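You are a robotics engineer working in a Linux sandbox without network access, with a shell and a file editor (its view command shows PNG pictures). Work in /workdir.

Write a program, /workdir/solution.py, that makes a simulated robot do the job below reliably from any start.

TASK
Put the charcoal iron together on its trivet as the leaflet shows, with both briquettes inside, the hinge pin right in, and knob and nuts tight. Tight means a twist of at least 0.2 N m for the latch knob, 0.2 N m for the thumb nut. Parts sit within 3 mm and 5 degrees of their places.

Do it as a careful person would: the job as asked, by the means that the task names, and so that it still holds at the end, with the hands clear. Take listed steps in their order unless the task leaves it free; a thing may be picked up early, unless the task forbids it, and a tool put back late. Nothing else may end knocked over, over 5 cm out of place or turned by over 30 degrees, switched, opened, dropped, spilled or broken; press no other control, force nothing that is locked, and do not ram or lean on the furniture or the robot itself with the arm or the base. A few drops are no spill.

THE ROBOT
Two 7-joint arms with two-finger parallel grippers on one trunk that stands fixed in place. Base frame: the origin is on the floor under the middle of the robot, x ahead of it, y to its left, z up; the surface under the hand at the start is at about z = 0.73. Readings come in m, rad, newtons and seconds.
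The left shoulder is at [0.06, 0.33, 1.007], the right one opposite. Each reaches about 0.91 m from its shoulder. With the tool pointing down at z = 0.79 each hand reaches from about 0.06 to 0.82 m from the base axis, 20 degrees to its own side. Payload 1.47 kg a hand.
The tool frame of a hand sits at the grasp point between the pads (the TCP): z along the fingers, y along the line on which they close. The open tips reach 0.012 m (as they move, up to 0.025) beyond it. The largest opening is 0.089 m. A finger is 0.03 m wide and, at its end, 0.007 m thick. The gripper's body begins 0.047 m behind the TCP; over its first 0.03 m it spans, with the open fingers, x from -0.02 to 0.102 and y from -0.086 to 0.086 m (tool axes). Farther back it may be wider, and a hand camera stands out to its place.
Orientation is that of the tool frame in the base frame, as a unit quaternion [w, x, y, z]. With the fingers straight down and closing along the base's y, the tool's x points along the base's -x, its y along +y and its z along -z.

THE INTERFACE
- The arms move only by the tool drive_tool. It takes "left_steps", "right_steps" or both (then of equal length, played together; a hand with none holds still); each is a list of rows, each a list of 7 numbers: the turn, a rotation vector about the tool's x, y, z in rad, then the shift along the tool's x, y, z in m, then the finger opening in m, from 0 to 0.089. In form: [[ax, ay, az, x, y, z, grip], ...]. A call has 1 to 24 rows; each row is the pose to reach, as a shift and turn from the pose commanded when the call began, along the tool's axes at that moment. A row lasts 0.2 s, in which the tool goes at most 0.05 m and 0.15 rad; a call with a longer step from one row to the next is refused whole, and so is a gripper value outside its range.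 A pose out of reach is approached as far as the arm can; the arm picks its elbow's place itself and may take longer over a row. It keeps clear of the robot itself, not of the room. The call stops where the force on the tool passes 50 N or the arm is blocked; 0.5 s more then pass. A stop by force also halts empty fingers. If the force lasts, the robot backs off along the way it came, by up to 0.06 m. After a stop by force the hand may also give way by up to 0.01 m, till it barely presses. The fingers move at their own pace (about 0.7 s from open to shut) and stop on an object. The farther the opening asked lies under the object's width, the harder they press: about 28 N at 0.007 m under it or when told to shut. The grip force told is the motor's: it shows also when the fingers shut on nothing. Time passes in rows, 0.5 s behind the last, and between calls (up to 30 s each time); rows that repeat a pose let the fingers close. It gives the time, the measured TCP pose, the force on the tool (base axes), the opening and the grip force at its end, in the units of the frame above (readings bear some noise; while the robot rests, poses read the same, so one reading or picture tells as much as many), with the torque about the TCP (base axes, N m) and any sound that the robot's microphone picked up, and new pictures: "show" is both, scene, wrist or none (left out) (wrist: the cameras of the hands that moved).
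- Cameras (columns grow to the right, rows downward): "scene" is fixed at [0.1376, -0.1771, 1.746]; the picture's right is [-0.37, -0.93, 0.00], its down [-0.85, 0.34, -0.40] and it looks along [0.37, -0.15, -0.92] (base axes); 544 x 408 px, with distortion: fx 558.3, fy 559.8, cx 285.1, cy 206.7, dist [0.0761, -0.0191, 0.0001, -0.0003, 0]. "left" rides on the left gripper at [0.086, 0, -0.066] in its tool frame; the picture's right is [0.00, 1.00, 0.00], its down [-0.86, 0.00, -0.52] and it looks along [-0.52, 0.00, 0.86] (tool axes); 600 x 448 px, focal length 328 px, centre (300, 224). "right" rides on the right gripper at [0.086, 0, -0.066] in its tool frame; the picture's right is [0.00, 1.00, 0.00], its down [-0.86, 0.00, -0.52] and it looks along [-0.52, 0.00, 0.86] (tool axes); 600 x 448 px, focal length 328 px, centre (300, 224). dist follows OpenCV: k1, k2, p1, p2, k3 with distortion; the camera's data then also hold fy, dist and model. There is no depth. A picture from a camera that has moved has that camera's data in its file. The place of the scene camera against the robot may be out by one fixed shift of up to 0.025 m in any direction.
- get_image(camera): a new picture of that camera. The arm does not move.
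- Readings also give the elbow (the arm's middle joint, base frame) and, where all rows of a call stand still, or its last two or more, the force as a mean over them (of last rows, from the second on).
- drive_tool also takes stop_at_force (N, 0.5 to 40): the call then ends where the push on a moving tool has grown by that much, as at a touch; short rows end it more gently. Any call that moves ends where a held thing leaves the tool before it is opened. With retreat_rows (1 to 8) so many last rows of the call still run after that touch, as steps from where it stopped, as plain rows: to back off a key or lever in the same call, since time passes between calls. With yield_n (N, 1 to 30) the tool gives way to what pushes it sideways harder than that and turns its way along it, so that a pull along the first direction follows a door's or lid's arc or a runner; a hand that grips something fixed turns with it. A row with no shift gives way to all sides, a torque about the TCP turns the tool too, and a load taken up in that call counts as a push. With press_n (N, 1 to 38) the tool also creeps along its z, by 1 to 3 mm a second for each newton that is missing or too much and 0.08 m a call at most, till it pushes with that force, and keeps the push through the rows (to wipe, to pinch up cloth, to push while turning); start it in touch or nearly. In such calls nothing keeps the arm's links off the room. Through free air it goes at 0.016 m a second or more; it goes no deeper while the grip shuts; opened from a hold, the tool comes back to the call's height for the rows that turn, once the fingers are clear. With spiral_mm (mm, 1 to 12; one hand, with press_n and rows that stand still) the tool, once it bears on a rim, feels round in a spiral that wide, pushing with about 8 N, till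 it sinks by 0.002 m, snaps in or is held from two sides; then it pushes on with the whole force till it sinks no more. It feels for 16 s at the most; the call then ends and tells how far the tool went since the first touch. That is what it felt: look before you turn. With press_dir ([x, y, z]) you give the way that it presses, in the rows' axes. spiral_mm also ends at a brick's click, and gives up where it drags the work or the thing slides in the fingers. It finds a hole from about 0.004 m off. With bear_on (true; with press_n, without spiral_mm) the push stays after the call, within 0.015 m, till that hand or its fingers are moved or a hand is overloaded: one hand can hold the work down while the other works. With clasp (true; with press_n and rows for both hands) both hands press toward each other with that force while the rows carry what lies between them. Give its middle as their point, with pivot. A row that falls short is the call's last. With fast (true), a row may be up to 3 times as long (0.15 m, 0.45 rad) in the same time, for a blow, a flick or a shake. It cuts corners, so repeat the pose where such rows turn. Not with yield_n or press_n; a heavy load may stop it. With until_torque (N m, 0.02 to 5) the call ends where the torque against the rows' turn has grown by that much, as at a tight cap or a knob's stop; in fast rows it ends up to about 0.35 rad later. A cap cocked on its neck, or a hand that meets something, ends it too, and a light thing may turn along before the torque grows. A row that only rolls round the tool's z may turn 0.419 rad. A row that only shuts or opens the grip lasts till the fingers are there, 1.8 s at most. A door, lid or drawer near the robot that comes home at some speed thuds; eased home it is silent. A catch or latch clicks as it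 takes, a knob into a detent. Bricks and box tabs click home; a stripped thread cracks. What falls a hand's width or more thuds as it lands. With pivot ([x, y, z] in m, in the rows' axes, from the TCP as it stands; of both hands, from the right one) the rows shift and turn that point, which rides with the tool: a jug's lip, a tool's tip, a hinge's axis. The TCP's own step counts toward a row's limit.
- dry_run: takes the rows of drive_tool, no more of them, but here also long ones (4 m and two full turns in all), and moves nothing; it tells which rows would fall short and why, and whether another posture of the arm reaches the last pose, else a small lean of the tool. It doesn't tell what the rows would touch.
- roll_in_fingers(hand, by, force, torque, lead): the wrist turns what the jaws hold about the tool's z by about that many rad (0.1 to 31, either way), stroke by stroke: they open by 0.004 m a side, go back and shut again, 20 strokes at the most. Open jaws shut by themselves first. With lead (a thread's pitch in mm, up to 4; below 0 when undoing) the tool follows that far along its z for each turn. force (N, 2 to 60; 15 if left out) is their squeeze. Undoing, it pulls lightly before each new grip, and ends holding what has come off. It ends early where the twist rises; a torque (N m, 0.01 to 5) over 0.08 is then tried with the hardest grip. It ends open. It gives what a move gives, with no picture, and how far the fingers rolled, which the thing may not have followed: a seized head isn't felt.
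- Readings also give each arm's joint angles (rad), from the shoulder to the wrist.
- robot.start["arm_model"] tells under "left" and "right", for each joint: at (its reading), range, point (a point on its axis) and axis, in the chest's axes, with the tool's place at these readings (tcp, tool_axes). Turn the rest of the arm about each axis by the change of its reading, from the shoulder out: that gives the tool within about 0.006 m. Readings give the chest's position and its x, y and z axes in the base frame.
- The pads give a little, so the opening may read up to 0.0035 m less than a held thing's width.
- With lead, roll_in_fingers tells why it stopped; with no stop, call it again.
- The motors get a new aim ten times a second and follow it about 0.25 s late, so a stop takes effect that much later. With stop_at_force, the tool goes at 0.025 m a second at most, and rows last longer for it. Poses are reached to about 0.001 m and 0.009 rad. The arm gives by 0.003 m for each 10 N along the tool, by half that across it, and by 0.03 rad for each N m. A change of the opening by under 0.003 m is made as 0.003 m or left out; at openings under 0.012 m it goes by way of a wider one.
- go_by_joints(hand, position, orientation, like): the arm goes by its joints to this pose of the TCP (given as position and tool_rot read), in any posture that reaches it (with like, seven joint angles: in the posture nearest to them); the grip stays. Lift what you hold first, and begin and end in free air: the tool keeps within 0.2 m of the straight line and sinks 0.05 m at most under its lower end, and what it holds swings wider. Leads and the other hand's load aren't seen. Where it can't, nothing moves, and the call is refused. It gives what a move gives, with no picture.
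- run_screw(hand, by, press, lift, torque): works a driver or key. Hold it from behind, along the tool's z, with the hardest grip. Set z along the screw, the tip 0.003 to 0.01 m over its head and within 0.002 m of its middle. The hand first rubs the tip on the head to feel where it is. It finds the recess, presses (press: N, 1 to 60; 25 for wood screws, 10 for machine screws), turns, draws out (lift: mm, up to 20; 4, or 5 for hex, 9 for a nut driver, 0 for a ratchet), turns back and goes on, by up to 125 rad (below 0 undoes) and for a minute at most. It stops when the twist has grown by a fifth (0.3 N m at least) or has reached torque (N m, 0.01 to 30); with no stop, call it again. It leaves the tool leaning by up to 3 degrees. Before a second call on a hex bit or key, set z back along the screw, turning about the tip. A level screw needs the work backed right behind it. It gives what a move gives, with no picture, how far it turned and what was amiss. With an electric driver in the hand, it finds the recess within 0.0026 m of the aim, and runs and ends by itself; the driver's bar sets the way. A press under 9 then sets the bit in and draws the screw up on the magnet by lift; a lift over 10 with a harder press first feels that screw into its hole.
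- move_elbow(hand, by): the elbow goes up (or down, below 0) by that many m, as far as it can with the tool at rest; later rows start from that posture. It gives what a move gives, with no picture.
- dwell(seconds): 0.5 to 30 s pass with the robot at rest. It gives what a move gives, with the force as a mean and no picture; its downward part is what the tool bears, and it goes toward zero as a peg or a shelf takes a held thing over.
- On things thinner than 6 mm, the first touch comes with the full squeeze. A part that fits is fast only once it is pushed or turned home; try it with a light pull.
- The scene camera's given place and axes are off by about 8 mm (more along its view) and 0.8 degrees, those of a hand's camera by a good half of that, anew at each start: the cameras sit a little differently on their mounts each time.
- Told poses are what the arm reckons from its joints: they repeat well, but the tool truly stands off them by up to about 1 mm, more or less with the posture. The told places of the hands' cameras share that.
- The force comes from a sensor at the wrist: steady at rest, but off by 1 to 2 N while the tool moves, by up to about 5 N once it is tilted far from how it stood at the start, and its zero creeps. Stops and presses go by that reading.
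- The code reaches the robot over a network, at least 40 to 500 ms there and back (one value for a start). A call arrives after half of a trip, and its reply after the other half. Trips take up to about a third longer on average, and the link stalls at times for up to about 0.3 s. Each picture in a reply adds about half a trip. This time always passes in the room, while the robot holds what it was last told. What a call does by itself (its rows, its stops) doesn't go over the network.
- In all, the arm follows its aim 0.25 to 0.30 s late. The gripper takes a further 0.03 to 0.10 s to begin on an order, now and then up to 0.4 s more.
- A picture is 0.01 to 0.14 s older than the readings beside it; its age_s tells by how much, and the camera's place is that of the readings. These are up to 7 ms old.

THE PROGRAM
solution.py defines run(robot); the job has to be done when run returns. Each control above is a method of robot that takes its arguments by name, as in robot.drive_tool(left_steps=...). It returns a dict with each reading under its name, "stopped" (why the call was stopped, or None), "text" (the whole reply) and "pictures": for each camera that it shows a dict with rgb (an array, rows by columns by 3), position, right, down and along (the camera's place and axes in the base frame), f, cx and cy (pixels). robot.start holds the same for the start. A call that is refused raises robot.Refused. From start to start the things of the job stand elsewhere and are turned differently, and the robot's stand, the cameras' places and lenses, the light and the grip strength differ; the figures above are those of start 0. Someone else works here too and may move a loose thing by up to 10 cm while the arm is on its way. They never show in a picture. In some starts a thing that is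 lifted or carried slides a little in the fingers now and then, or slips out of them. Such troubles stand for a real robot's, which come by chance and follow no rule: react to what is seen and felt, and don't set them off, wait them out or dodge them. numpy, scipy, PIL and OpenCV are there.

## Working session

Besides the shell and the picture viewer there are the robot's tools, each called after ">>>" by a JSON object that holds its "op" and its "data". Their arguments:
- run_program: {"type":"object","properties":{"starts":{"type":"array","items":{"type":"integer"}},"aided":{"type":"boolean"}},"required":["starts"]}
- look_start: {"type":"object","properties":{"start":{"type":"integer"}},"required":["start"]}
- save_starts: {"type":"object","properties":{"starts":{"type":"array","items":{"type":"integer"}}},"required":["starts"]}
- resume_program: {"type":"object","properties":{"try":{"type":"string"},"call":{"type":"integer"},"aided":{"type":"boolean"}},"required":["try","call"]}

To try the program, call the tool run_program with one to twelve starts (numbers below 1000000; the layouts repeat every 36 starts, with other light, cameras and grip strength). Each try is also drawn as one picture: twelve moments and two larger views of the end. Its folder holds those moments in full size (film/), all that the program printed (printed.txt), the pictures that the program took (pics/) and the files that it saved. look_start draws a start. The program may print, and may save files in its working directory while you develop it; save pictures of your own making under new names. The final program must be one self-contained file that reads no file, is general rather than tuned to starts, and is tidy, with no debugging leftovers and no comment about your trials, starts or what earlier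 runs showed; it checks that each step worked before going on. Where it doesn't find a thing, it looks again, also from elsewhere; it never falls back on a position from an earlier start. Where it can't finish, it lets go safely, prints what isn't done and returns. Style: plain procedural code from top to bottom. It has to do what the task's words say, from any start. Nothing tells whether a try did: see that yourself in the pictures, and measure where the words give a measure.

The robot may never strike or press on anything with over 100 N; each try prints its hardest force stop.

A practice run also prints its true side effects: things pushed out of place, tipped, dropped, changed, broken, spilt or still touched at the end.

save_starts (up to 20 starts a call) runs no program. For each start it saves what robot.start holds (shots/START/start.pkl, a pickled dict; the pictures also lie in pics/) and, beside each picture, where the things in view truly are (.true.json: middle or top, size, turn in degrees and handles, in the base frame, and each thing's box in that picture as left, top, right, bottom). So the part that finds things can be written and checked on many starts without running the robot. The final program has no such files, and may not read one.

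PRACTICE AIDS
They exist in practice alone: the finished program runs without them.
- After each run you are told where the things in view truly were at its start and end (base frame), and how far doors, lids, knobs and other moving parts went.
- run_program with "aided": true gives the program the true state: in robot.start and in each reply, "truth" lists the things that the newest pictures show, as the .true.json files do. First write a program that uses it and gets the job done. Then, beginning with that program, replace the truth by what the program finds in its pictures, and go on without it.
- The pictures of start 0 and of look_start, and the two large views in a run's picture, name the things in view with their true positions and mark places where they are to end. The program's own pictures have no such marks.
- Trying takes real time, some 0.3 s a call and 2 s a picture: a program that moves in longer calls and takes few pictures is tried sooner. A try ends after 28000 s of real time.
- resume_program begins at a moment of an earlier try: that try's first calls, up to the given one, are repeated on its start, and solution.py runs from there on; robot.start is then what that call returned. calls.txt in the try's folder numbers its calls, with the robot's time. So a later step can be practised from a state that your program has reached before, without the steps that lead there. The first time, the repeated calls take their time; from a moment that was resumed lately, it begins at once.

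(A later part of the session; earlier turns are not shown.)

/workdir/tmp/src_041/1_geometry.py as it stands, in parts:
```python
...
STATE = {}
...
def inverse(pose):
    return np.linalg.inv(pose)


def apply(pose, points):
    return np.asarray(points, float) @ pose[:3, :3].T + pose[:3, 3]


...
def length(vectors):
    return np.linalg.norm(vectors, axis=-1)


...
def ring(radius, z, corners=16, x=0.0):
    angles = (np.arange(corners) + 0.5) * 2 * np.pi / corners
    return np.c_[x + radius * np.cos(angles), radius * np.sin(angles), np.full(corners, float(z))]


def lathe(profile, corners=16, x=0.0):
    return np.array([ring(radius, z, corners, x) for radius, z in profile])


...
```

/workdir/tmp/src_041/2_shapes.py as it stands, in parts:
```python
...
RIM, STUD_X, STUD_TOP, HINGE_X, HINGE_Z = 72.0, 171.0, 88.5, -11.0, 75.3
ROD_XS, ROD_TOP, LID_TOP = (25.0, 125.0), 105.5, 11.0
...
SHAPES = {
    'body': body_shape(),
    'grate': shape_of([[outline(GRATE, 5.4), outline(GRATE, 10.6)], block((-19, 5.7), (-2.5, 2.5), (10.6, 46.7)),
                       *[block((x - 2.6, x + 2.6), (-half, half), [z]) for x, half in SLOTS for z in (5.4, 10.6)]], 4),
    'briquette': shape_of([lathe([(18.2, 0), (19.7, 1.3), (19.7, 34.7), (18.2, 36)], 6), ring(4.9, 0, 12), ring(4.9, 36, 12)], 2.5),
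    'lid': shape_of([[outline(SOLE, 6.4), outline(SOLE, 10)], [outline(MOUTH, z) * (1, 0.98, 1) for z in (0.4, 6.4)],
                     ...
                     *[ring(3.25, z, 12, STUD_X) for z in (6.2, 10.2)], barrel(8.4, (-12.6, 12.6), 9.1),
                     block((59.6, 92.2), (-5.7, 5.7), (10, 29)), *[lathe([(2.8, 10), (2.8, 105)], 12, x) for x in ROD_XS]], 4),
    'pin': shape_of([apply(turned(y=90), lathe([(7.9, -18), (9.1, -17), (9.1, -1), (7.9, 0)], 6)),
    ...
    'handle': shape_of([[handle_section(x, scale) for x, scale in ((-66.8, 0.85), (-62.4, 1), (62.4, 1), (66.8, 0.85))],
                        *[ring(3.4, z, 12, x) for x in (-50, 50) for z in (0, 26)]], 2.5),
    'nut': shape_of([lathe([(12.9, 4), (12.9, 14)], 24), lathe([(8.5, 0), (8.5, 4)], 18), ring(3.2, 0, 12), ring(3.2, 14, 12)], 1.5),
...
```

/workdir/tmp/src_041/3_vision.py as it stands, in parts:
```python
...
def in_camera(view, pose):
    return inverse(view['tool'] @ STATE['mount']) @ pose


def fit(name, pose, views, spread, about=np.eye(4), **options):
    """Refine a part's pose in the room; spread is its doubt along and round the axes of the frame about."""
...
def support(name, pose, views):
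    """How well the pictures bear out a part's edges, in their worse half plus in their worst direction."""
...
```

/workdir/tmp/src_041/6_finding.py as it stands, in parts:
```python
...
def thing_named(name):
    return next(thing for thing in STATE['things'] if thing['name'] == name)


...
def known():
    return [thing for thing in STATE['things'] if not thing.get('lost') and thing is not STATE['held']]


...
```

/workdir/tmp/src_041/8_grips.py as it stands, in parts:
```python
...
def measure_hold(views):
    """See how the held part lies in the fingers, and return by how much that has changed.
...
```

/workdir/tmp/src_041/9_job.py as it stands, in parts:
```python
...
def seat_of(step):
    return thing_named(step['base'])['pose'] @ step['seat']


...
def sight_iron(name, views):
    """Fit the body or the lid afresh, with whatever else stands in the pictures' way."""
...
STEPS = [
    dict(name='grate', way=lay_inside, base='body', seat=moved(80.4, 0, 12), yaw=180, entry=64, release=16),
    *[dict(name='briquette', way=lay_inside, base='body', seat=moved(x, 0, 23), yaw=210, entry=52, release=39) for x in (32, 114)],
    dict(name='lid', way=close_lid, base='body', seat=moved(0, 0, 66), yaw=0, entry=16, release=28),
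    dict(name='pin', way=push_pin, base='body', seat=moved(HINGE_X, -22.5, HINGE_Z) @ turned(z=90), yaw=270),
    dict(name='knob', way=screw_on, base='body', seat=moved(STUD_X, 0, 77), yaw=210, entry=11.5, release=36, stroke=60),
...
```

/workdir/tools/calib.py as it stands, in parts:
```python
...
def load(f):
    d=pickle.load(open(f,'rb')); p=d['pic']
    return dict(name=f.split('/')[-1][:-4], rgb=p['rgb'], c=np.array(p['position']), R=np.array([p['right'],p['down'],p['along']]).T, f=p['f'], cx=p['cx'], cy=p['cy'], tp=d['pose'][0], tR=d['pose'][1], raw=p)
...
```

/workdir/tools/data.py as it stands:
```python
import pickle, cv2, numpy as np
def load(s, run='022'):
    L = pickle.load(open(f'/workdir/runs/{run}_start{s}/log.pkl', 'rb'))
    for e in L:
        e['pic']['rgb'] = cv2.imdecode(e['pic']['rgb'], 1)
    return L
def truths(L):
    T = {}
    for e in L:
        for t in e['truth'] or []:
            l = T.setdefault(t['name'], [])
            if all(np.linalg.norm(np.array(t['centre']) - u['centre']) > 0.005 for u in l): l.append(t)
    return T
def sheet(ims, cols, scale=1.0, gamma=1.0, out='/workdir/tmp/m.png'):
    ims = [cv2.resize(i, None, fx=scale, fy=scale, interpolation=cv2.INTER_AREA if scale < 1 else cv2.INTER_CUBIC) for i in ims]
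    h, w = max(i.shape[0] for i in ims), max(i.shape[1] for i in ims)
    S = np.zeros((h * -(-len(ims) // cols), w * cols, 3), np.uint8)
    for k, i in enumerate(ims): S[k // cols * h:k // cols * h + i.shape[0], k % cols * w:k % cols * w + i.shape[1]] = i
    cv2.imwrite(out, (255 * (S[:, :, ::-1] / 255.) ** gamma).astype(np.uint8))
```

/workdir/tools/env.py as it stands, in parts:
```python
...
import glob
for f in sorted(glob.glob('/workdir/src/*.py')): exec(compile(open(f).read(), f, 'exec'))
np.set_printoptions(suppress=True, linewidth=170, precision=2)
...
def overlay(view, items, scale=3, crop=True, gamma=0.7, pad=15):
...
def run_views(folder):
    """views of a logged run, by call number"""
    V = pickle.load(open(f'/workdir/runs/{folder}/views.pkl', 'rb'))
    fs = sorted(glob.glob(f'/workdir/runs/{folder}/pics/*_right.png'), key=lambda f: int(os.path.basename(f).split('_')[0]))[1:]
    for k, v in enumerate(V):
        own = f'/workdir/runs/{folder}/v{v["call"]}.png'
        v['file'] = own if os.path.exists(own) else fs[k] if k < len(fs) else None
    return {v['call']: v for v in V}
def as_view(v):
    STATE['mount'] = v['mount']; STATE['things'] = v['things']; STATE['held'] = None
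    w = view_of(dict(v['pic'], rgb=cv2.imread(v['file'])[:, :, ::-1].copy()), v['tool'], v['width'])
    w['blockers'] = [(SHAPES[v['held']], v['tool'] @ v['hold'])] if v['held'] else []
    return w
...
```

View /workdir/tmp/a.png

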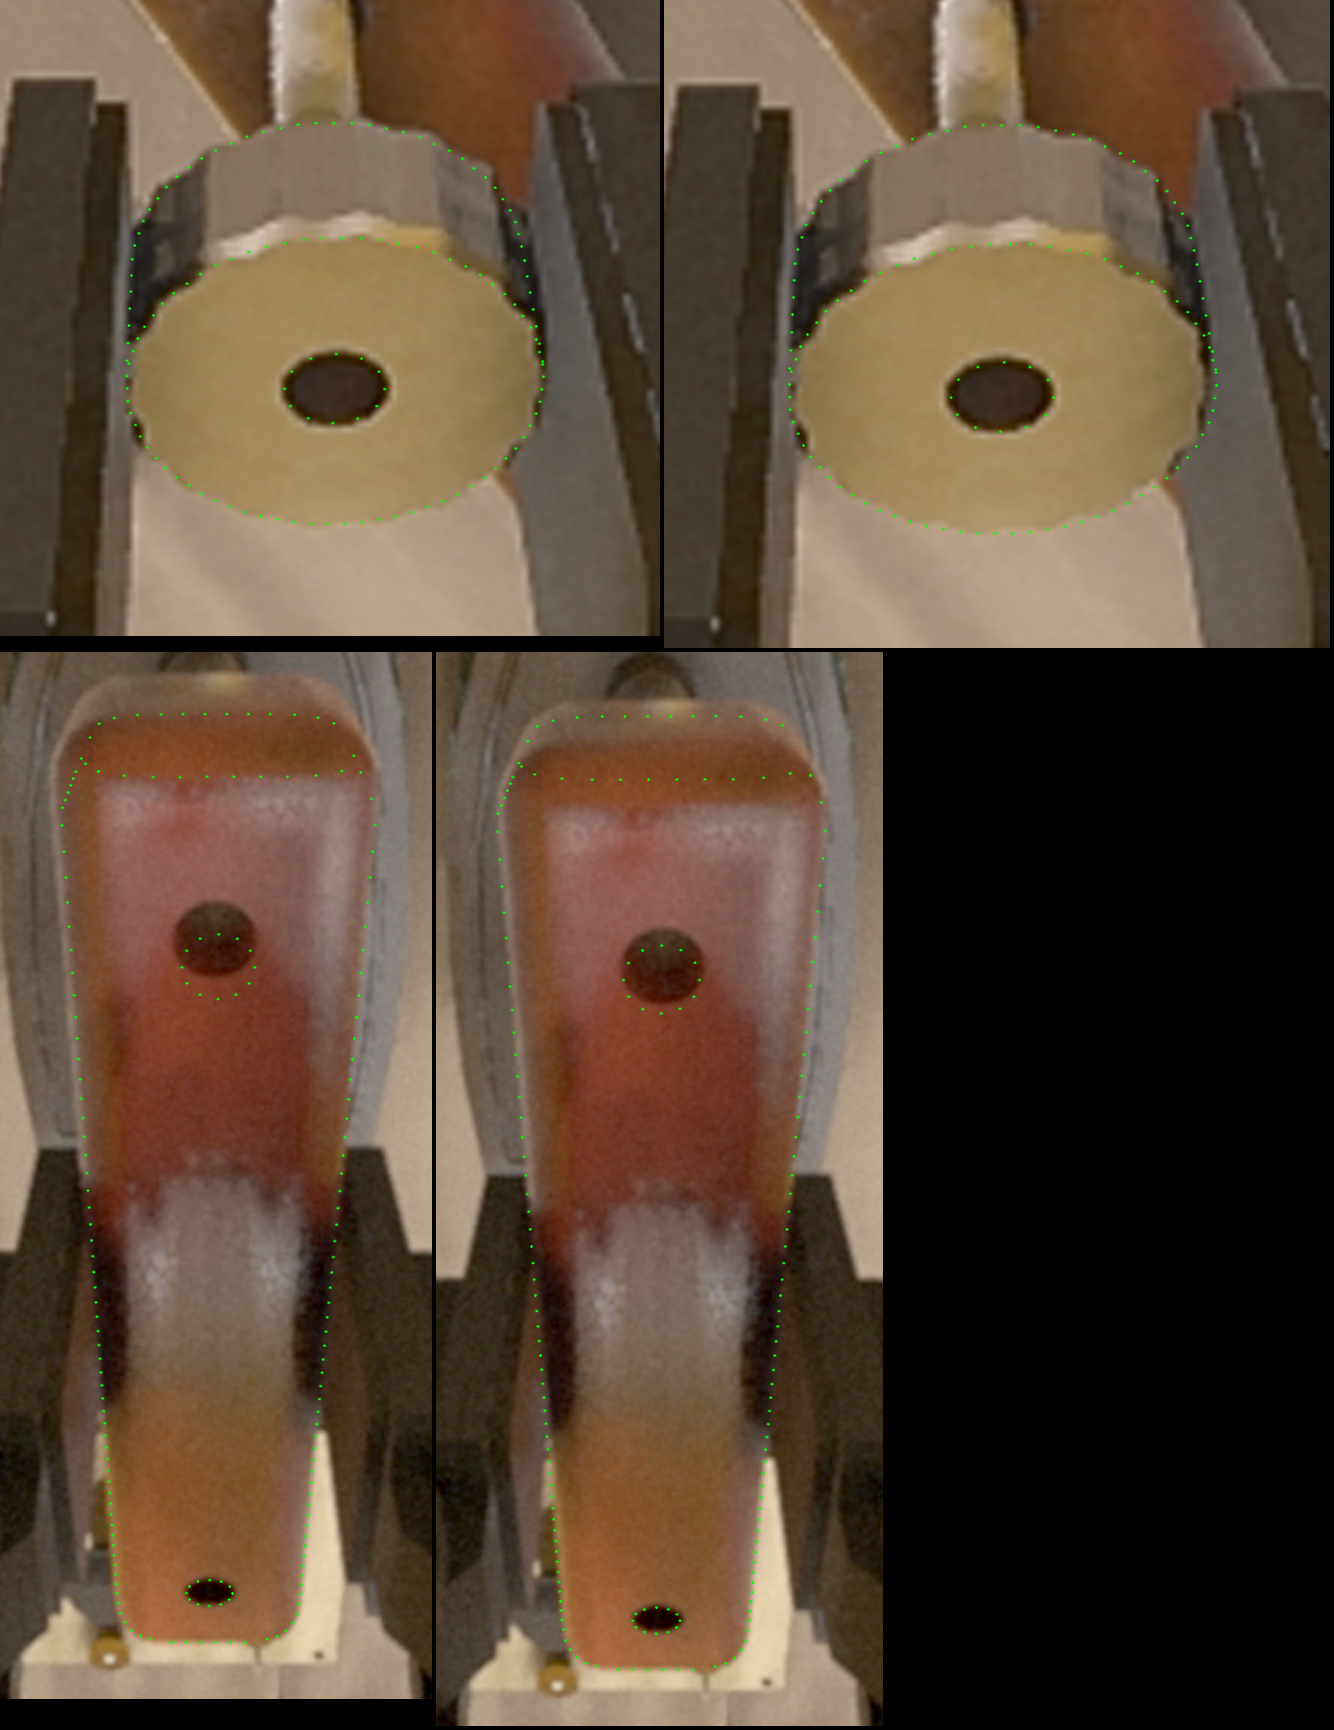

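```bash
cd /workdir
cat > tmp/hv.py <<'E'
exec(open('/workdir/tools/env.py').read())
import re, copy
cv2.setNumThreads(1)
variant = sys.argv[1]
exec(open('/workdir/tmp/hv_%s.py' % variant).read())
out = []
for s in range(18, 24):
    folder = '042_start%d' % s
    V = run_views(folder)
    moves = {}
    for l in open('/workdir/runs/%s/moves.txt' % folder):
        m = re.match(r'(\d+) \S+ (\S+) \d+ \[\s*(\S+)\s+(\S+)\s+(\S+?)\s*\] y(\S+)', l)
        if m: moves[int(m[1])] = (m[2], np.array([float(m[k]) for k in (3, 4, 5)]))
    trace = open('/workdir/runs/%s/trace.txt' % folder).read().split('\n')
    steps = [(int(l.split()[0]), int(l.split()[4])) for l in trace if '====' in l]
    picks = [int(l.split()[0]) for l in trace if 'pick_up ->' in l]
    entries = [int(l.split()[0]) for l in trace if 'work_in -> short 0.0' in l and 'find_hole' in moves[int(l.split()[0])][0]]
    mine, group, things = None, [], None
    calls = sorted(V)
    for i, c in enumerate(calls):
        v = V[c]; k = max([k for a, k in steps if a < c], default=-1)
        if k < 3 or not v['held'] or v['held'] != STEPS[k]['name']: continue
        step = STEPS[k]
        w = as_view(v); things = copy.deepcopy(v['things']); STATE['things'] = things
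        STATE['clarity'] = pickle.load(open('/workdir/runs/%s/state%d.pkl' % (folder, k), 'rb'))['state']['clarity']
        if step['base'] == 'lid' and mine is not None:
            change = mine @ inverse(thing_named('lid')['pose'])
            for o in known():
                if o.get('placed') or o['name'] in ('body', 'trivet'): o['pose'] = change @ o['pose']
        if step['base'] == 'body' and group and len(group) == 2: 
            change = body @ inverse(thing_named('body')['pose'])
            for o in known():
                if o.get('placed') or o['name'] in ('body', 'trivet'): o['pose'] = change @ o['pose']
        STATE['held'] = dict(name=v['held'])
        if c - 1 in picks: STATE['hold'] = STATE['gripped'] = v['hold']; first = v['hold']
        STATE['aim'] = v['tool']
        w['blockers'] = [(SHAPES[v['held']], v['tool'] @ STATE['hold'])]
        if 'hover' not in v['stack']:
            measure_hold([w]); group = []; continue
        group.append(w)
        seat = seat_of(step)
        top = length((v['tool'] @ v['hold'])[:2, 3] - seat[:2, 3]) < 12 if step['name'] != 'pin' else len(group) == 3
        if len(group) == 2 and not top:
            measure_hold(group); sight_iron(step['base'], group)
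        elif top:
            sight_iron(step['base'], group); measure_hold(group[-1:]); group = []
            e = min([a for a in entries if a > c], default=None)
            if e and step['name'] != 'pin' and not any(c < p < e for p in picks) and max(k2 for a, k2 in steps if a < e) == k:
                tool = v['tool'].copy(); tool[:3, 3] = moves[e][1]
                point = dict(lid=(STUD_X, 0, 0)).get(step['name'], (0, 0, 0))
                r = apply(tool @ STATE['hold'], point) - apply(seat_of(step), point)
                print(s, c, step['name'], 'resid', r[:2], '%.1f' % length(r[:2]), 'hold', STATE['hold'][:3, 3], 'first', first[:3, 3], 'base', thing_named(step['base'])['pose'][:3, 3], flush=True)
                out.append(length(r[:2]))
        if step['base'] == 'lid': mine = thing_named('lid')['pose']
        else: body = thing_named('body')['pose']
out = np.array(out); print(variant, 'n', len(out), 'mean %.2f' % out.mean(), '>1:', (out > 1).sum(), '>1.5:', (out > 1.5).sum(), '>2:', (out > 2).sum())
E
echo > tmp/hv_base.py; time timeout 550 python3 tmp/hv.py base
```

```text
18 171 lid resid [0.76 0.52] 0.9 hold [76.58  0.1  39.08] first [76.33  0.   38.89] base [ 409.97 -305.44  746.09]
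18 238 knob resid [-0.05  0.13] 0.1 hold [ 0.07 -0.11 30.18] first [ 0.19  0.   29.96] base [ 409.83 -305.14  745.9 ]
18 390 pillar resid [-0.14  0.04] 0.1 hold [ 0.44 -0.02 60.72] first [ 0.11  0.   60.5 ] base [ 410.74 -305.63  812.46]
18 419 pillar resid [0.42 0.07] 0.4 hold [ 0.05 -0.12 60.57] first [ 0.06  0.   60.66] base [ 410.85 -305.35  812.38]
18 447 handle resid [ 0.26 -0.53] 0.6 hold [ 0.07 -0.02 31.83] first [ 0.26  0.   31.6 ] base [ 411.05 -304.92  811.81]
18 475 nut resid [-0.85 -1.97] 2.1 hold [-1.52  0.06 29.55] first [-0.01  0.   27.87] base [ 411.05 -304.63  811.95]
18 549 nut resid [-0.81 -3.44] 3.5 hold [-1.7   0.16 29.22] first [-0.01  0.   27.87] base [ 410.98 -303.16  812.25]
18 623 nut resid [-0.9  -1.73] 1.9 hold [-1.91  0.09 29.14] first [-0.01  0.   27.87] base [ 411.15 -304.89  811.27]
18 697 nut resid [0.34 0.27] 0.4 hold [ 0.44  0.16 26.71] first [-0.01  0.   27.87] base [ 410.96 -304.75  811.63]
18 704 nut resid [ 0.33 -0.02] 0.3 hold [ 0.46  0.2  26.7 ] first [-0.01  0.   27.87] base [ 410.94 -304.81  811.58]
18 802 nut resid [-0.04 -0.9 ] 0.9 hold [-0.17  0.02 29.94] first [-0.36  0.   29.76] base [ 411.46 -304.46  811.76]
19 171 lid resid [-0.08  0.17] 0.2 hold [76.52  0.2  39.31] first [76.36  0.   39.28] base [ 509.74 -155.67  745.71]
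19 287 knob resid [-0.1   0.03] 0.1 hold [ 0.19  0.11 27.7 ] first [ 0.15 -0.   27.54] base [ 510.09 -155.4   747.41]
19 433 pillar resid [ 0.22 -0.09] 0.2 hold [-0.12  0.01 60.75] first [ 0.02  0.   61.14] base [ 510.84 -156.82  812.21]
19 465 pillar resid [ 0.55 -0.19] 0.6 hold [ 0.77 -0.09 60.25] first [ 1.16  0.   60.55] base [ 510.61 -156.69  811.56]
19 495 handle resid [-0.17  0.26] 0.3 hold [-0.89  0.05 33.45] first [ 0.17  0.   31.78] base [ 511.   -155.85  811.68]
19 527 nut resid [-0.5   0.03] 0.5 hold [-0.64  0.05 27.99] first [-0.79 -0.   27.84] base [ 510.83 -156.98  811.39]
19 719 nut resid [0.64 0.3 ] 0.7 hold [-0.1  -0.   28.05] first [ 0.06  0.   27.91] base [ 510.51 -156.62  811.85]
20 177 lid resid [-0.68 -0.1 ] 0.7 hold [-77.95  -0.04  27.4 ] first [-78.2    0.    28.64] base [ 609.36 -155.14  745.21]
20 267 knob resid [-0.1  -0.06] 0.1 hold [-0.91 -0.01 28.6 ] first [ 0.04  0.   27.8 ] base [ 609.95 -155.25  746.33]
20 429 pillar resid [0.17 0.41] 0.4 hold [-0.19 -0.04 60.53] first [ 0.78 -0.   61.1 ] base [ 609.39 -155.93  811.95]
20 484 pillar resid [ 0.03 -0.61] 0.6 hold [ 0.13 -0.07 61.  ] first [ 0.14  0.   61.29] base [ 609.28 -155.52  811.77]
20 518 handle resid [0.01 0.04] 0.0 hold [ 1.7  -0.05 31.84] first [ 0.69 -0.   31.95] base [ 609.96 -154.92  811.49]
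20 586 nut resid [ 0.17 -0.19] 0.3 hold [-0.49 -0.01 28.31] first [-0.34  0.   28.06] base [ 609.47 -156.24  811.2 ]
20 696 nut resid [-0.92 -1.18] 1.5 hold [-0.11 -0.02 28.36] first [-0.13  0.   28.08] base [ 609.73 -154.39  812.53]
21 144 lid resid [-0.97  0.19] 1.0 hold [-76.03   0.1   39.01] first [-75.92   0.    38.52] base [ 459.59 -254.07  745.13]
21 147 lid resid [ 0.01 -0.05] 0.1 hold [-76.02   0.05  39.01] first [-75.92   0.    38.52] base [ 459.59 -254.07  745.13]
21 230 knob resid [ 0.14 -0.58] 0.6 hold [-0.31  0.02 29.79] first [ 0.21  0.   29.62] base [ 459.51 -254.17  746.48]
21 371 pillar resid [-0.39  0.34] 0.5 hold [-0.53  0.08 61.25] first [-0.22  0.   61.16] base [ 460.64 -254.4   812.13]
21 401 pillar resid [ 0.19 -0.39] 0.4 hold [ 0.04 -0.03 60.77] first [ 0.3   0.   60.82] base [ 460.65 -254.21  812.16]
21 464 handle resid [-0.73  2.81] 2.9 hold [-3.37  0.19 35.86] first [-0.02 -0.   31.48] base [ 460.86 -253.39  811.31]
21 538 handle resid [-0.67  2.7 ] 2.8 hold [-3.54  0.18 35.77] first [-0.02 -0.   31.48] base [ 460.85 -253.36  811.43]
21 612 handle resid [-0.67  2.31] 2.4 hold [-3.47  0.18 35.66] first [-0.02 -0.   31.48] base [ 460.88 -253.22  811.35]
21 756 nut resid [ 0.68 -1.26] 1.4 hold [ 0.52  0.07 28.38] first [ 0.13  0.   27.52] base [ 461.04 -251.96  811.22]
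21 873 nut resid [-0.16 -0.33] 0.4 hold [-0.87  0.01 28.42] first [-0.38  0.   28.04] base [ 461.33 -254.27  811.8 ]
22 143 lid resid [ 0.21 -0.03] 0.2 hold [76.11  0.01 39.02] first [75.97  0.   38.54] base [ 559.73 -205.28  745.87]
22 210 knob resid [0.07 0.1 ] 0.1 hold [ 0.36  0.06 29.86] first [ 0.46  0.   29.56] base [ 559.38 -205.22  748.36]
22 368 pillar resid [ 0.42 -0.39] 0.6 hold [-0.35  0.01 60.59] first [-0.28  0.   60.86] base [ 560.46 -205.57  812.62]
22 398 pillar resid [ 0.15 -0.31] 0.3 hold [ 0.08 -0.   60.8 ] first [-0.15  0.   60.96] base [ 560.02 -205.49  811.95]
22 449 handle resid [-0.31 -0.21] 0.4 hold [ 0.79 -0.09 35.49] first [ 0.23 -0.   31.95] base [ 560.51 -204.53  811.87]
22 483 nut resid [0.33 0.29] 0.4 hold [ 1.02  0.07 29.35] first [-0.07  0.   29.95] base [ 560.22 -205.79  811.66]
22 574 nut resid [-0.17 -0.81] 0.8 hold [-1.21  0.13 29.02] first [-0.1   0.   27.61] base [ 560.04 -205.6   811.86]
23 149 lid resid [-0.08 -0.11] 0.1 hold [75.23 -0.13 38.94] first [75.92  0.   39.22] base [ 559.95 -204.5   745.84]
23 214 knob resid [-0.43 -0.21] 0.5 hold [-0.08  0.08 30.21] first [ 0.04  0.   30.07] base [ 559.89 -203.63  747.28]
23 375 pillar resid [-0.19 -0.22] 0.3 hold [ 0.26 -0.01 60.95] first [-0.32  0.   61.  ] base [ 560.55 -204.22  812.07]
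23 405 pillar resid [-0.04 -0.  ] 0.0 hold [ 0.12  0.05 60.73] first [-0.02 -0.   60.77] base [ 560.69 -203.93  812.43]
23 437 handle resid [0.22 0.03] 0.2 hold [-0.01 -0.09 31.7 ] first [-0.   -0.   31.78] base [ 561.55 -203.4   812.61]
23 478 nut resid [-0.28 -2.9 ] 2.9 hold [-0.78  0.14 29.91] first [-0.4  -0.   29.62] base [ 561.1  -201.92  811.92]
23 552 nut resid [-0.01 -0.93] 0.9 hold [-0.81  0.13 29.79] first [-0.4  -0.   29.62] base [ 560.77 -203.91  811.16]
23 674 nut resid [-0.03 -0.75] 0.7 hold [-0.68  0.05 28.53] first [-0.53  0.   27.95] base [ 560.17 -203.83  811.05]
base n 50 mean 0.78 >1: 9 >1.5: 7 >2: 6
real	0m51.714s
user	1m38.184s
sys	0m3.085s
```

```bash
cd /workdir && sed -n 1,135p src/1_geometry.py
```

```text
"""Puts the charcoal iron together with the right arm and its hand camera.

Lengths are in mm and angles in degrees; a pose is a 4 x 4 matrix.
"""
import functools
import itertools

import cv2
import numpy as np
from scipy.spatial.transform import Rotation

STATE = {}
UP = np.array([0.0, 0.0, 1.0])


# ------------------------------------------------------------------ geometry

def pose_of(position=(0, 0, 0), turn=(0, 0, 0)):
    pose = np.eye(4)
    pose[:3, :3] = Rotation.from_rotvec(np.radians(turn)).as_matrix()
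    pose[:3, 3] = position
    return pose


def moved(x=0.0, y=0.0, z=0.0):
    return pose_of((x, y, z))


def turned(x=0.0, y=0.0, z=0.0):
    return pose_of(turn=(x, y, z))


def inverse(pose):
    return np.linalg.inv(pose)


def apply(pose, points):
    return np.asarray(points, float) @ pose[:3, :3].T + pose[:3, 3]


def turn_of(pose):
    return np.degrees(Rotation.from_matrix(pose[:3, :3]).as_rotvec())


def length(vectors):
    return np.linalg.norm(vectors, axis=-1)


def unit(vectors):
    return vectors / (length(vectors)[..., None] + 1e-12)


def heading(vector):
    return np.degrees(np.arctan2(vector[1], vector[0]))


def wrap(angle, period=360.0):
    return (angle + period / 2) % period - period / 2


def tilt_of(pose):
    return np.degrees(np.arccos(np.clip(pose[2, 2], -1, 1)))


# ------------------------------------------------------------------ shapes

def ring(radius, z, corners=16, x=0.0):
    angles = (np.arange(corners) + 0.5) * 2 * np.pi / corners
    return np.c_[x + radius * np.cos(angles), radius * np.sin(angles), np.full(corners, float(z))]


def lathe(profile, corners=16, x=0.0):
    return np.array([ring(radius, z, corners, x) for radius, z in profile])


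def outline(stations, z):
    """A convex outline, symmetric about x, from (x, half width) pairs."""
    side = [(x, -half, z) for x, half in stations]
    return np.array(side + [(x, -y, z) for x, y, _ in side[::-1] if y], float)


def block(xs, ys, zs):
    return np.array([[(xs[0], ys[0], z), (xs[1], ys[0], z), (xs[1], ys[1], z), (xs[0], ys[1], z)] for z in zs], float)


def shape_of(lofts, spacing):
    """Edge samples and convex pieces of a thing given as stacks of rings; a lone ring is a mark on a face."""
    edges, pieces = [], []
    for rings in lofts:
        rings = np.array(rings, float, ndmin=3)
        onward = np.roll(rings, -1, axis=1)
        axis = unit(np.cross(rings[0], onward[0]).sum(axis=0))
        sides = unit(np.cross(onward[1:] - rings[:-1], rings[1:] - onward[:-1]))
        cap = np.broadcast_to(axis, rings[:1].shape)
        faces = np.concatenate([-cap, sides, cap])
        edges.append(np.stack([rings, onward, faces[:-1], faces[1:]], axis=2).reshape(-1, 4, 3))
        edges.append(np.stack([rings[:-1], rings[1:], np.roll(sides, 1, axis=1), sides], axis=2).reshape(-1, 4, 3))
        for low, high, normals in zip(rings[:-1], rings[1:], sides):
            if (high[0] - low[0]) @ axis > 0.1:
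                normals, anchors = np.vstack([normals, -axis, axis]), np.vstack([low, low[0], high[0]])
                pieces.append((np.c_[normals, -(normals * anchors).sum(axis=1)], np.vstack([low, high])))
    first, last, one, other = np.concatenate(edges).transpose(1, 0, 2)
    counts = np.round(length(last - first) / spacing + 0.3).astype(int)
    owner = np.repeat(np.arange(len(counts)), counts)
    share = np.concatenate([(np.arange(count) + 0.5) / count for count in counts if count])
    return dict(points=first[owner] + share[:, None] * (last - first)[owner], tangents=unit(last - first)[owner],
                one=one[owner], other=other[owner], corners=[corners for _, corners in pieces],
                planes=np.vstack([planes for planes, _ in pieces]),
                starts=np.cumsum([0] + [len(planes) for planes, _ in pieces[:-1]]))


def hidden(shape, points, eye):
    """Which of the points the shape hides from the eye, all in the shape's frame."""
    normals, offsets = shape['planes'][:, :3], shape['planes'][:, 3]
    outside = points @ normals.T + offsets + 0.15
    rate = unit(eye - points) @ normals.T
    crossing = -outside / np.where(abs(rate) < 1e-9, 1e-9, rate)
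    enter = np.maximum.reduceat(np.where(rate <= -1e-9, crossing, 0.0), shape['starts'], axis=1)
    leave = np.minimum.reduceat(np.where(rate > -1e-9, crossing, 1e9), shape['starts'], axis=1)
    return (np.maximum(enter, 0) < leave).any(axis=1)


def visible_edges(shape, eye):
    """Indices of the samples on outlines and creases that an eye in the shape's frame sees."""
    sight = eye - shape['points']
    one, other = (sight * shape['one']).sum(axis=1) > 0, (sight * shape['other']).sum(axis=1) > 0
    crease = (shape['one'] * shape['other']).sum(axis=1) < 0.75
    found = np.flatnonzero((one != other) | (one & crease))
    return found[~hidden(shape, shape['points'][found], eye)]


def distance_to(shape, points):
    """Roughly how far the points lie outside the shape, in its frame."""
    outside = points @ shape['planes'][:, :3].T + shape['planes'][:, 3]
    return np.maximum.reduceat(outside, shape['starts'], axis=1).min(axis=1)
```

```bash
cd /workdir && cat > tmp/h2.py <<'E'
exec(open('/workdir/tools/env.py').read())
V=run_views('042_start23')
ims=[]
for c in (474,475,478):
    if c not in V: continue
    v=V[c]; w=as_view(v)
    lid=[t for t in V[545]['things'] if t['name']=='lid'][0]['pose']
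    w['blockers']+=[(SHAPES[o['name']],o['pose']) for o in v['things'] if o.get('placed') and o['name']!='lid']
    ims.append(overlay(w,[(SHAPES['lid'],in_camera(w,lid))],scale=3,pad=10))
print([c for c in V if 466<c<480],[i.shape for i in ims])
W=max(i.shape[1] for i in ims)
cv2.imwrite('tmp/a.png',np.vstack([np.pad(x,((0,4),(0,W-x.shape[1]),(0,0))) for x in ims[-2:]])[:,:,::-1])
E
timeout 300 python3 tmp/h2.py
```

```text
[469, 473, 475, 478] [(864, 579, 3), (651, 591, 3)]
```

View /workdir/tmp/a.png

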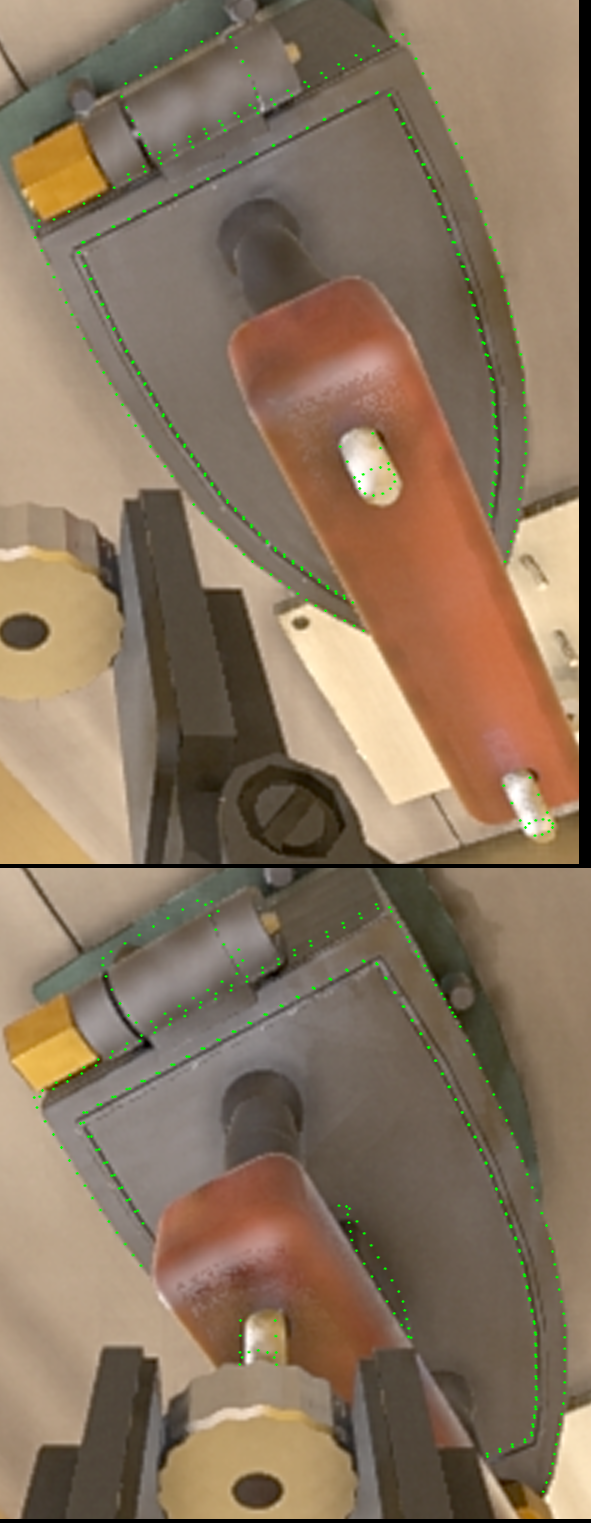

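```bash
cd /workdir && export OMP_NUM_THREADS=1 OPENBLAS_NUM_THREADS=1 && cat > tmp/hvlib.py <<'E'
import inspect
def patch(fn, *pairs):
    for f in sorted(glob.glob('/workdir/src/*.py')):
        s = open(f).read()
        i = s.find('\ndef %s(' % fn)
        if i >= 0:
            j = s.find('\n\n\n', i); t = s[i:j]
            for a, b in zip(pairs[::2], pairs[1::2]):
                assert a in t, a
                t = t.replace(a, b)
            exec(t, globals())
def reshape(*pairs):
    t = open('/workdir/src/2_shapes.py').read()
    for a, b in zip(pairs[::2], pairs[1::2]):
        assert a in t, a
        t = t.replace(a, b)
    exec(t, globals())
RODS = lambda n: ("*[lathe([(2.8, 10), (2.8, 105)], 12, x) for x in ROD_XS]]", "*[lathe([(2.8, 10), (2.8, 105)], 12, x) for x in ROD_XS], *[lathe([(2.8, 94), (2.8, 105)], 12, x) for x in ROD_XS] * %d]" % n)
HOLES = lambda n: ("*[ring(3.4, z, 12, x) for x in (-50, 50) for z in (0, 26)]]", "*[ring(3.4, z, 12, x) for x in (-50, 50) for z in (0, 26)] * %d]" % n)
E
L="exec(open('/workdir/tmp/hvlib.py').read())"
echo "$L
patch('sight_iron', 'for doubt in (1.5, 6)', 'for doubt in (0.5, 6)')
patch('measure_hold', '(2 * k, 0.2, 2 * k, 0.1, 4 * k, 0.3)', '(0.3 * k, 0.2, 2 * k, 0.1, 4 * k, 0.3)')" > tmp/hv_a.py
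echo "$L
reshape(*RODS(4), *HOLES(4))" > tmp/hv_b.py
for v in a b; do timeout 550 python3 tmp/hv.py $v > tmp/hv_$v.out 2>&1 & done; wait
for v in a b; do awk '$3=="nut"||$3=="handle"||$2=="n"' tmp/hv_$v.out | sed -E 's/first.*base/base/' | cut -c1-110; done
```

```text
18 447 handle resid [ 0.16 -0.6 ] 0.6 hold [ 0.07 -0.02 31.83] base [ 411.04 -304.85  811.69]
18 475 nut resid [-0.48 -1.01] 1.1 hold [-1.22  0.08 29.3 ] base [ 410.92 -305.33  812.17]
18 549 nut resid [-0.59 -1.38] 1.5 hold [-1.39  0.12 28.96] base [ 410.9  -304.93  811.78]
18 623 nut resid [-0.67 -1.34] 1.5 hold [-1.63  0.07 28.91] base [ 411.03 -305.03  811.01]
18 697 nut resid [0.16 0.44] 0.5 hold [-0.02  0.15 27.09] base [ 410.98 -305.3   811.92]
18 704 nut resid [0.15 0.12] 0.2 hold [ 0.06  0.22 27.04] base [ 410.98 -305.29  811.67]
18 802 nut resid [0.36 0.35] 0.5 hold [-0.17  0.02 29.94] base [ 411.59 -305.73  812.41]
19 495 handle resid [0.14 0.8 ] 0.8 hold [-0.91  0.05 33.44] base [ 511.05 -156.38  812.15]
19 527 nut resid [-0.55  0.  ] 0.6 hold [-0.64  0.05 27.99] base [ 510.87 -156.96  811.45]
19 719 nut resid [0.64 0.29] 0.7 hold [-0.1  -0.   28.05] base [ 510.51 -156.62  811.85]
20 518 handle resid [0.01 0.04] 0.0 hold [ 1.7  -0.05 31.84] base [ 609.96 -154.92  811.49]
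20 586 nut resid [ 0.15 -0.25] 0.3 hold [-0.49 -0.01 28.31] base [ 609.47 -156.19  811.14]
20 696 nut resid [-0.21  0.52] 0.6 hold [-0.11 -0.02 28.36] base [ 610.06 -156.09  811.92]
21 464 handle resid [-0.36 -1.53] 1.6 hold [ 0.95 -0.19 33.56] base [ 460.88 -253.35  811.27]
21 538 handle resid [-0.33 -1.66] 1.7 hold [ 0.8  -0.19 33.55] base [ 460.86 -253.31  811.41]
21 612 handle resid [-0.36 -2.02] 2.1 hold [ 0.9  -0.17 33.36] base [ 460.9  -253.22  811.36]
21 756 nut resid [1.08 1.26] 1.7 hold [ 0.6   0.07 28.31] base [ 460.6  -254.41  810.3 ]
21 873 nut resid [-0.2  -0.37] 0.4 hold [-0.87  0.01 28.42] base [ 461.19 -254.22  811.73]
22 449 handle resid [-0.46  0.89] 1.0 hold [-0.35  0.07 36.64] base [ 560.54 -204.5   811.83]
22 483 nut resid [-0.13 -0.93] 0.9 hold [-0.2   0.09 30.18] base [ 560.16 -205.66  811.52]
22 574 nut resid [0.19 0.03] 0.2 hold [-0.34  0.04 28.09] base [ 560.15 -205.62  811.88]
23 437 handle resid [0.83 0.34] 0.9 hold [-0.01 -0.09 31.7 ] base [ 561.37 -203.72  812.75]
23 478 nut resid [-0.09 -1.18] 1.2 hold [-0.78  0.14 29.91] base [ 560.91 -203.63  811.75]
23 552 nut resid [ 0.04 -0.78] 0.8 hold [-0.81  0.13 29.79] base [ 560.72 -204.04  811.04]
23 674 nut resid [-0.12 -0.67] 0.7 hold [-0.67  0.05 28.53] base [ 560.85 -203.9   811.18]
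a n 50 mean 0.64 >1: 10 >1.5: 4 >2: 1
18 447 handle resid [ 0.2  -0.24] 0.3 hold [ 0.2  -0.02 32.05] base [ 411.17 -305.35  812.27]
18 475 nut resid [-0.89 -1.62] 1.8 hold [-1.52  0.06 29.55] base [ 411.09 -304.98  811.01]
18 549 nut resid [-0.76 -1.41] 1.6 hold [-1.7   0.16 29.22] base [ 410.96 -305.17  811.1 ]
18 623 nut resid [-0.81 -1.33] 1.6 hold [-1.91  0.09 29.14] base [ 411.05 -305.27  810.38]
18 697 nut resid [0.3  0.47] 0.6 hold [ 0.44  0.16 26.71] base [ 411.02 -304.94  811.24]
18 704 nut resid [0.29 0.53] 0.6 hold [ 0.46  0.2  26.7 ] base [ 411.03 -305.34  810.51]
18 802 nut resid [-0.14 -0.22] 0.3 hold [-0.17  0.02 29.94] base [ 410.33 -305.11  810.85]
19 495 handle resid [-0.12  0.41] 0.4 hold [-0.38 -0.09 32.38] base [ 510.81 -156.51  812.16]
19 527 nut resid [-0.97 -0.38] 1.0 hold [-0.64  0.05 27.99] base [ 511.35 -156.59  811.85]
19 719 nut resid [0.56 0.18] 0.6 hold [-0.1  -0.   28.05] base [ 510.48 -156.51  811.84]
20 518 handle resid [-0.19  0.2 ] 0.3 hold [ 1.64 -0.06 31.85] base [ 609.81 -155.03  811.79]
20 586 nut resid [ 0.13 -0.25] 0.3 hold [-0.49 -0.01 28.31] base [ 609.48 -156.19  811.2 ]
20 696 nut resid [-0.49 -0.42] 0.6 hold [-0.11 -0.02 28.36] base [ 609.27 -155.15  810.47]
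21 464 handle resid [-0.79  0.67] 1.0 hold [-0.96  0.15 35.3 ] base [ 460.93 -253.65  811.68]
21 538 handle resid [-0.47  1.19] 1.3 hold [-1.32  0.13 35.18] base [ 460.94 -254.06  812.18]
21 612 handle resid [-0.59  0.1 ] 0.6 hold [-1.14  0.13 35.17] base [ 460.85 -253.34  811.53]
21 756 nut resid [1.12 1.07] 1.5 hold [ 0.52  0.07 28.38] base [ 460.53 -254.29  810.1 ]
21 873 nut resid [-0.64 -0.97] 1.2 hold [-0.87  0.01 28.42] base [ 460.67 -253.61  810.61]
22 449 handle resid [-0.3  -0.24] 0.4 hold [ 0.78 -0.09 35.49] base [ 560.55 -204.51  811.93]
22 483 nut resid [0.35 0.18] 0.4 hold [ 1.02  0.07 29.35] base [ 560.36 -205.69  811.65]
22 574 nut resid [-0.63 -1.49] 1.6 hold [-1.21  0.13 29.02] base [ 560.47 -204.92  811.12]
23 437 handle resid [0.79 0.45] 0.9 hold [-0.01 -0.06 31.65] base [ 561.45 -203.82  812.97]
23 478 nut resid [-0.05 -0.9 ] 0.9 hold [-0.78  0.14 29.91] base [ 560.82 -203.9   811.91]
23 552 nut resid [-0.11 -0.59] 0.6 hold [-0.81  0.13 29.79] base [ 560.86 -204.23  811.01]
23 674 nut resid [-0.15 -0.68] 0.7 hold [-0.68  0.05 28.53] base [ 560.78 -203.89  811.11]
b n 50 mean 0.62 >1: 10 >1.5: 5 >2: 0
```

```bash
cd /workdir && export OMP_NUM_THREADS=1 OPENBLAS_NUM_THREADS=1 && cat >> tmp/hvlib.py <<'E'
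def CHAIN(spreads):
    patch('measure_hold', """    slid = max((fit(name, STATE['hold'], views, (2 * k, 0.2, 2 * k, 0.1, 4 * k, 0.3)) for k in (1, 2.5)),
               key=lambda hold: support(name, hold, views))
    if support(name, slid, views) > 1.12 * support(name, firm, views) + 0.03:
        STATE['gripped'] = firm = slid
""", """    for aside, down, lean in %r:
        slid = fit(name, STATE['hold'], views, (aside, 0.2, down, 0.1, lean, 0.3))
        if support(name, slid, views) > 1.12 * support(name, firm, views) + 0.03:
            STATE['gripped'] = firm = slid
""" % (spreads,))
E
L="exec(open('/workdir/tmp/hvlib.py').read())"
echo "$L
patch('sight_iron', 'for doubt in (1.5, 6)', 'for doubt in (0.5, 6)')
CHAIN(((0.15, 3, 4), (2, 2, 4), (5, 5, 10)))
reshape(*HOLES(4))" > tmp/hv_c.py
echo "$L
patch('sight_iron', 'for doubt in (1.5, 6)', 'for doubt in (0.5, 6)')
CHAIN(((0.15, 3, 4), (2, 2, 4), (5, 5, 10)))
reshape(*RODS(2), *HOLES(4))" > tmp/hv_d.py
for v in c d; do timeout 550 python3 tmp/hv.py $v > tmp/hv_$v.out 2>&1 & done; wait
for v in c d; do awk -F']' '{split($2,a," "); if (a[1]>0.95 || NF<2) print}' tmp/hv_$v.out | cut -c1-150; done
```

```text
18 475 nut resid [-0.6  -1.41] 1.5 hold [-1.44  0.08 29.48] first [-0.01  0.   27.87] base [ 410.9  -305.12  812.03]
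18 549 nut resid [-0.74 -1.58] 1.7 hold [-1.63  0.11 29.15] first [-0.01  0.   27.87] base [ 410.91 -304.93  811.79]
18 623 nut resid [-0.89 -1.64] 1.9 hold [-1.89  0.06 29.11] first [-0.01  0.   27.87] base [ 411.12 -304.94  811.18]
20 177 lid resid [-1.26  0.01] 1.3 hold [-78.19  -0.27  28.49] first [-78.2    0.    28.64] base [ 609.36 -155.14  745.21]
21 756 nut resid [1.12 1.32] 1.7 hold [ 0.68  0.07 28.25] first [ 0.13  0.   27.52] base [ 460.61 -254.4   810.29]
22 449 handle resid [-0.45  0.84] 1.0 hold [-0.29  0.07 36.55] first [ 0.23 -0.   31.95] base [ 560.52 -204.51  811.85]
22 483 nut resid [ 0.11 -1.29] 1.3 hold [ 0.14  0.08 30.12] first [-0.07  0.   29.95] base [ 560.12 -205.    811.32]
23 478 nut resid [-0.05 -1.04] 1.0 hold [-0.78  0.14 29.91] first [-0.4  -0.   29.62] base [ 560.89 -203.77  811.82]
c n 50 mean 0.59 >1: 7 >1.5: 4 >2: 0
18 475 nut resid [-0.87 -1.79] 2.0 hold [-1.44  0.08 29.48] first [-0.01  0.   27.87] base [ 411.11 -304.75  811.75]
18 549 nut resid [-0.87 -1.58] 1.8 hold [-1.63  0.11 29.15] first [-0.01  0.   27.87] base [ 411.08 -304.91  812.03]
18 623 nut resid [-0.89 -1.45] 1.7 hold [-1.89  0.06 29.11] first [-0.01  0.   27.87] base [ 411.14 -305.13  810.79]
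21 756 nut resid [1.26 1.29] 1.8 hold [ 0.68  0.07 28.25] first [ 0.13  0.   27.52] base [ 460.44 -254.37  810.3 ]
22 574 nut resid [-0.64 -1.4 ] 1.5 hold [-1.21  0.13 29.02] first [-0.1   0.   27.61] base [ 560.43 -205.    811.11]
23 478 nut resid [-0.11 -1.05] 1.1 hold [-0.78  0.14 29.91] first [-0.4  -0.   29.62] base [ 560.91 -203.76  812.  ]
d n 50 mean 0.60 >1: 6 >1.5: 5 >2: 0
```

```bash
cd /workdir && export OMP_NUM_THREADS=1 OPENBLAS_NUM_THREADS=1 && L="exec(open('/workdir/tmp/hvlib.py').read())"
echo "$L
patch('sight_iron', 'for doubt in (1.5, 6)', 'for doubt in (0.5, 6)')
reshape(*HOLES(4))" > tmp/hv_e.py
echo "$L
patch('sight_iron', 'for doubt in (1.5, 6)', 'for doubt in (0.5, 6)')
reshape(*HOLES(3), 'lathe([(12.9, 4), (12.9, 14)], 24)', 'lathe([(12.7, 4), (12.7, 14)], 24)')" > tmp/hv_f.py
for v in e f; do timeout 550 python3 tmp/hv.py $v > tmp/hv_$v.out 2>&1 & done; wait
for v in e f; do awk -F']' '{split($2,a," "); if (a[1]>0.95 || NF<2) print}' tmp/hv_$v.out | cut -c1-150; done; cat tools/st.sh
```

```text
18 475 nut resid [-0.65 -1.48] 1.6 hold [-1.52  0.06 29.55] first [-0.01  0.   27.87] base [ 410.9  -305.12  812.03]
18 549 nut resid [-0.74 -1.66] 1.8 hold [-1.7   0.16 29.22] first [-0.01  0.   27.87] base [ 410.91 -304.93  811.79]
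18 623 nut resid [-0.87 -1.67] 1.9 hold [-1.91  0.09 29.14] first [-0.01  0.   27.87] base [ 411.12 -304.94  811.18]
21 144 lid resid [-0.97  0.19] 1.0 hold [-76.03   0.1   39.01] first [-75.92   0.    38.52] base [ 459.59 -254.07  745.13]
21 756 nut resid [1.03 1.19] 1.6 hold [ 0.52  0.07 28.38] first [ 0.13  0.   27.52] base [ 460.62 -254.4   810.29]
22 574 nut resid [-0.44 -1.23] 1.3 hold [-1.21  0.13 29.02] first [-0.1   0.   27.61] base [ 559.85 -205.17  811.31]
23 478 nut resid [-0.05 -1.04] 1.0 hold [-0.78  0.14 29.91] first [-0.4  -0.   29.62] base [ 560.89 -203.77  811.82]
e n 50 mean 0.59 >1: 6 >1.5: 4 >2: 0
20 518 handle resid [0.13 1.07] 1.1 hold [ 0.7  -0.05 31.89] first [ 0.69 -0.   31.95] base [ 610.06 -154.95  811.65]
21 144 lid resid [-0.97  0.19] 1.0 hold [-76.03   0.1   39.01] first [-75.92   0.    38.52] base [ 459.59 -254.07  745.13]
21 756 nut resid [ 0.91 -0.85] 1.2 hold [ 0.97  0.04 27.68] first [ 0.13  0.   27.52] base [ 461.02 -251.96  811.22]
21 873 nut resid [-0.79 -1.59] 1.8 hold [-0.61 -0.01 28.17] first [-0.38  0.   28.04] base [ 460.72 -252.77  811.42]
22 483 nut resid [ 0.1  -1.29] 1.3 hold [ 0.08  0.08 29.94] first [-0.07  0.   29.95] base [ 560.09 -205.05  811.28]
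f n 50 mean 0.51 >1: 4 >1.5: 1 >2: 0
export OMP_NUM_THREADS=1 OPENBLAS_NUM_THREADS=1; (python3 tools/stock.py 0 1 2 3 4 5 > tmp/o1 2>&1 & python3 tools/stock.py 6 7 8 9 10 11 > tmp/o2 2>&1; wait); cat tmp/o1 tmp/o2
```

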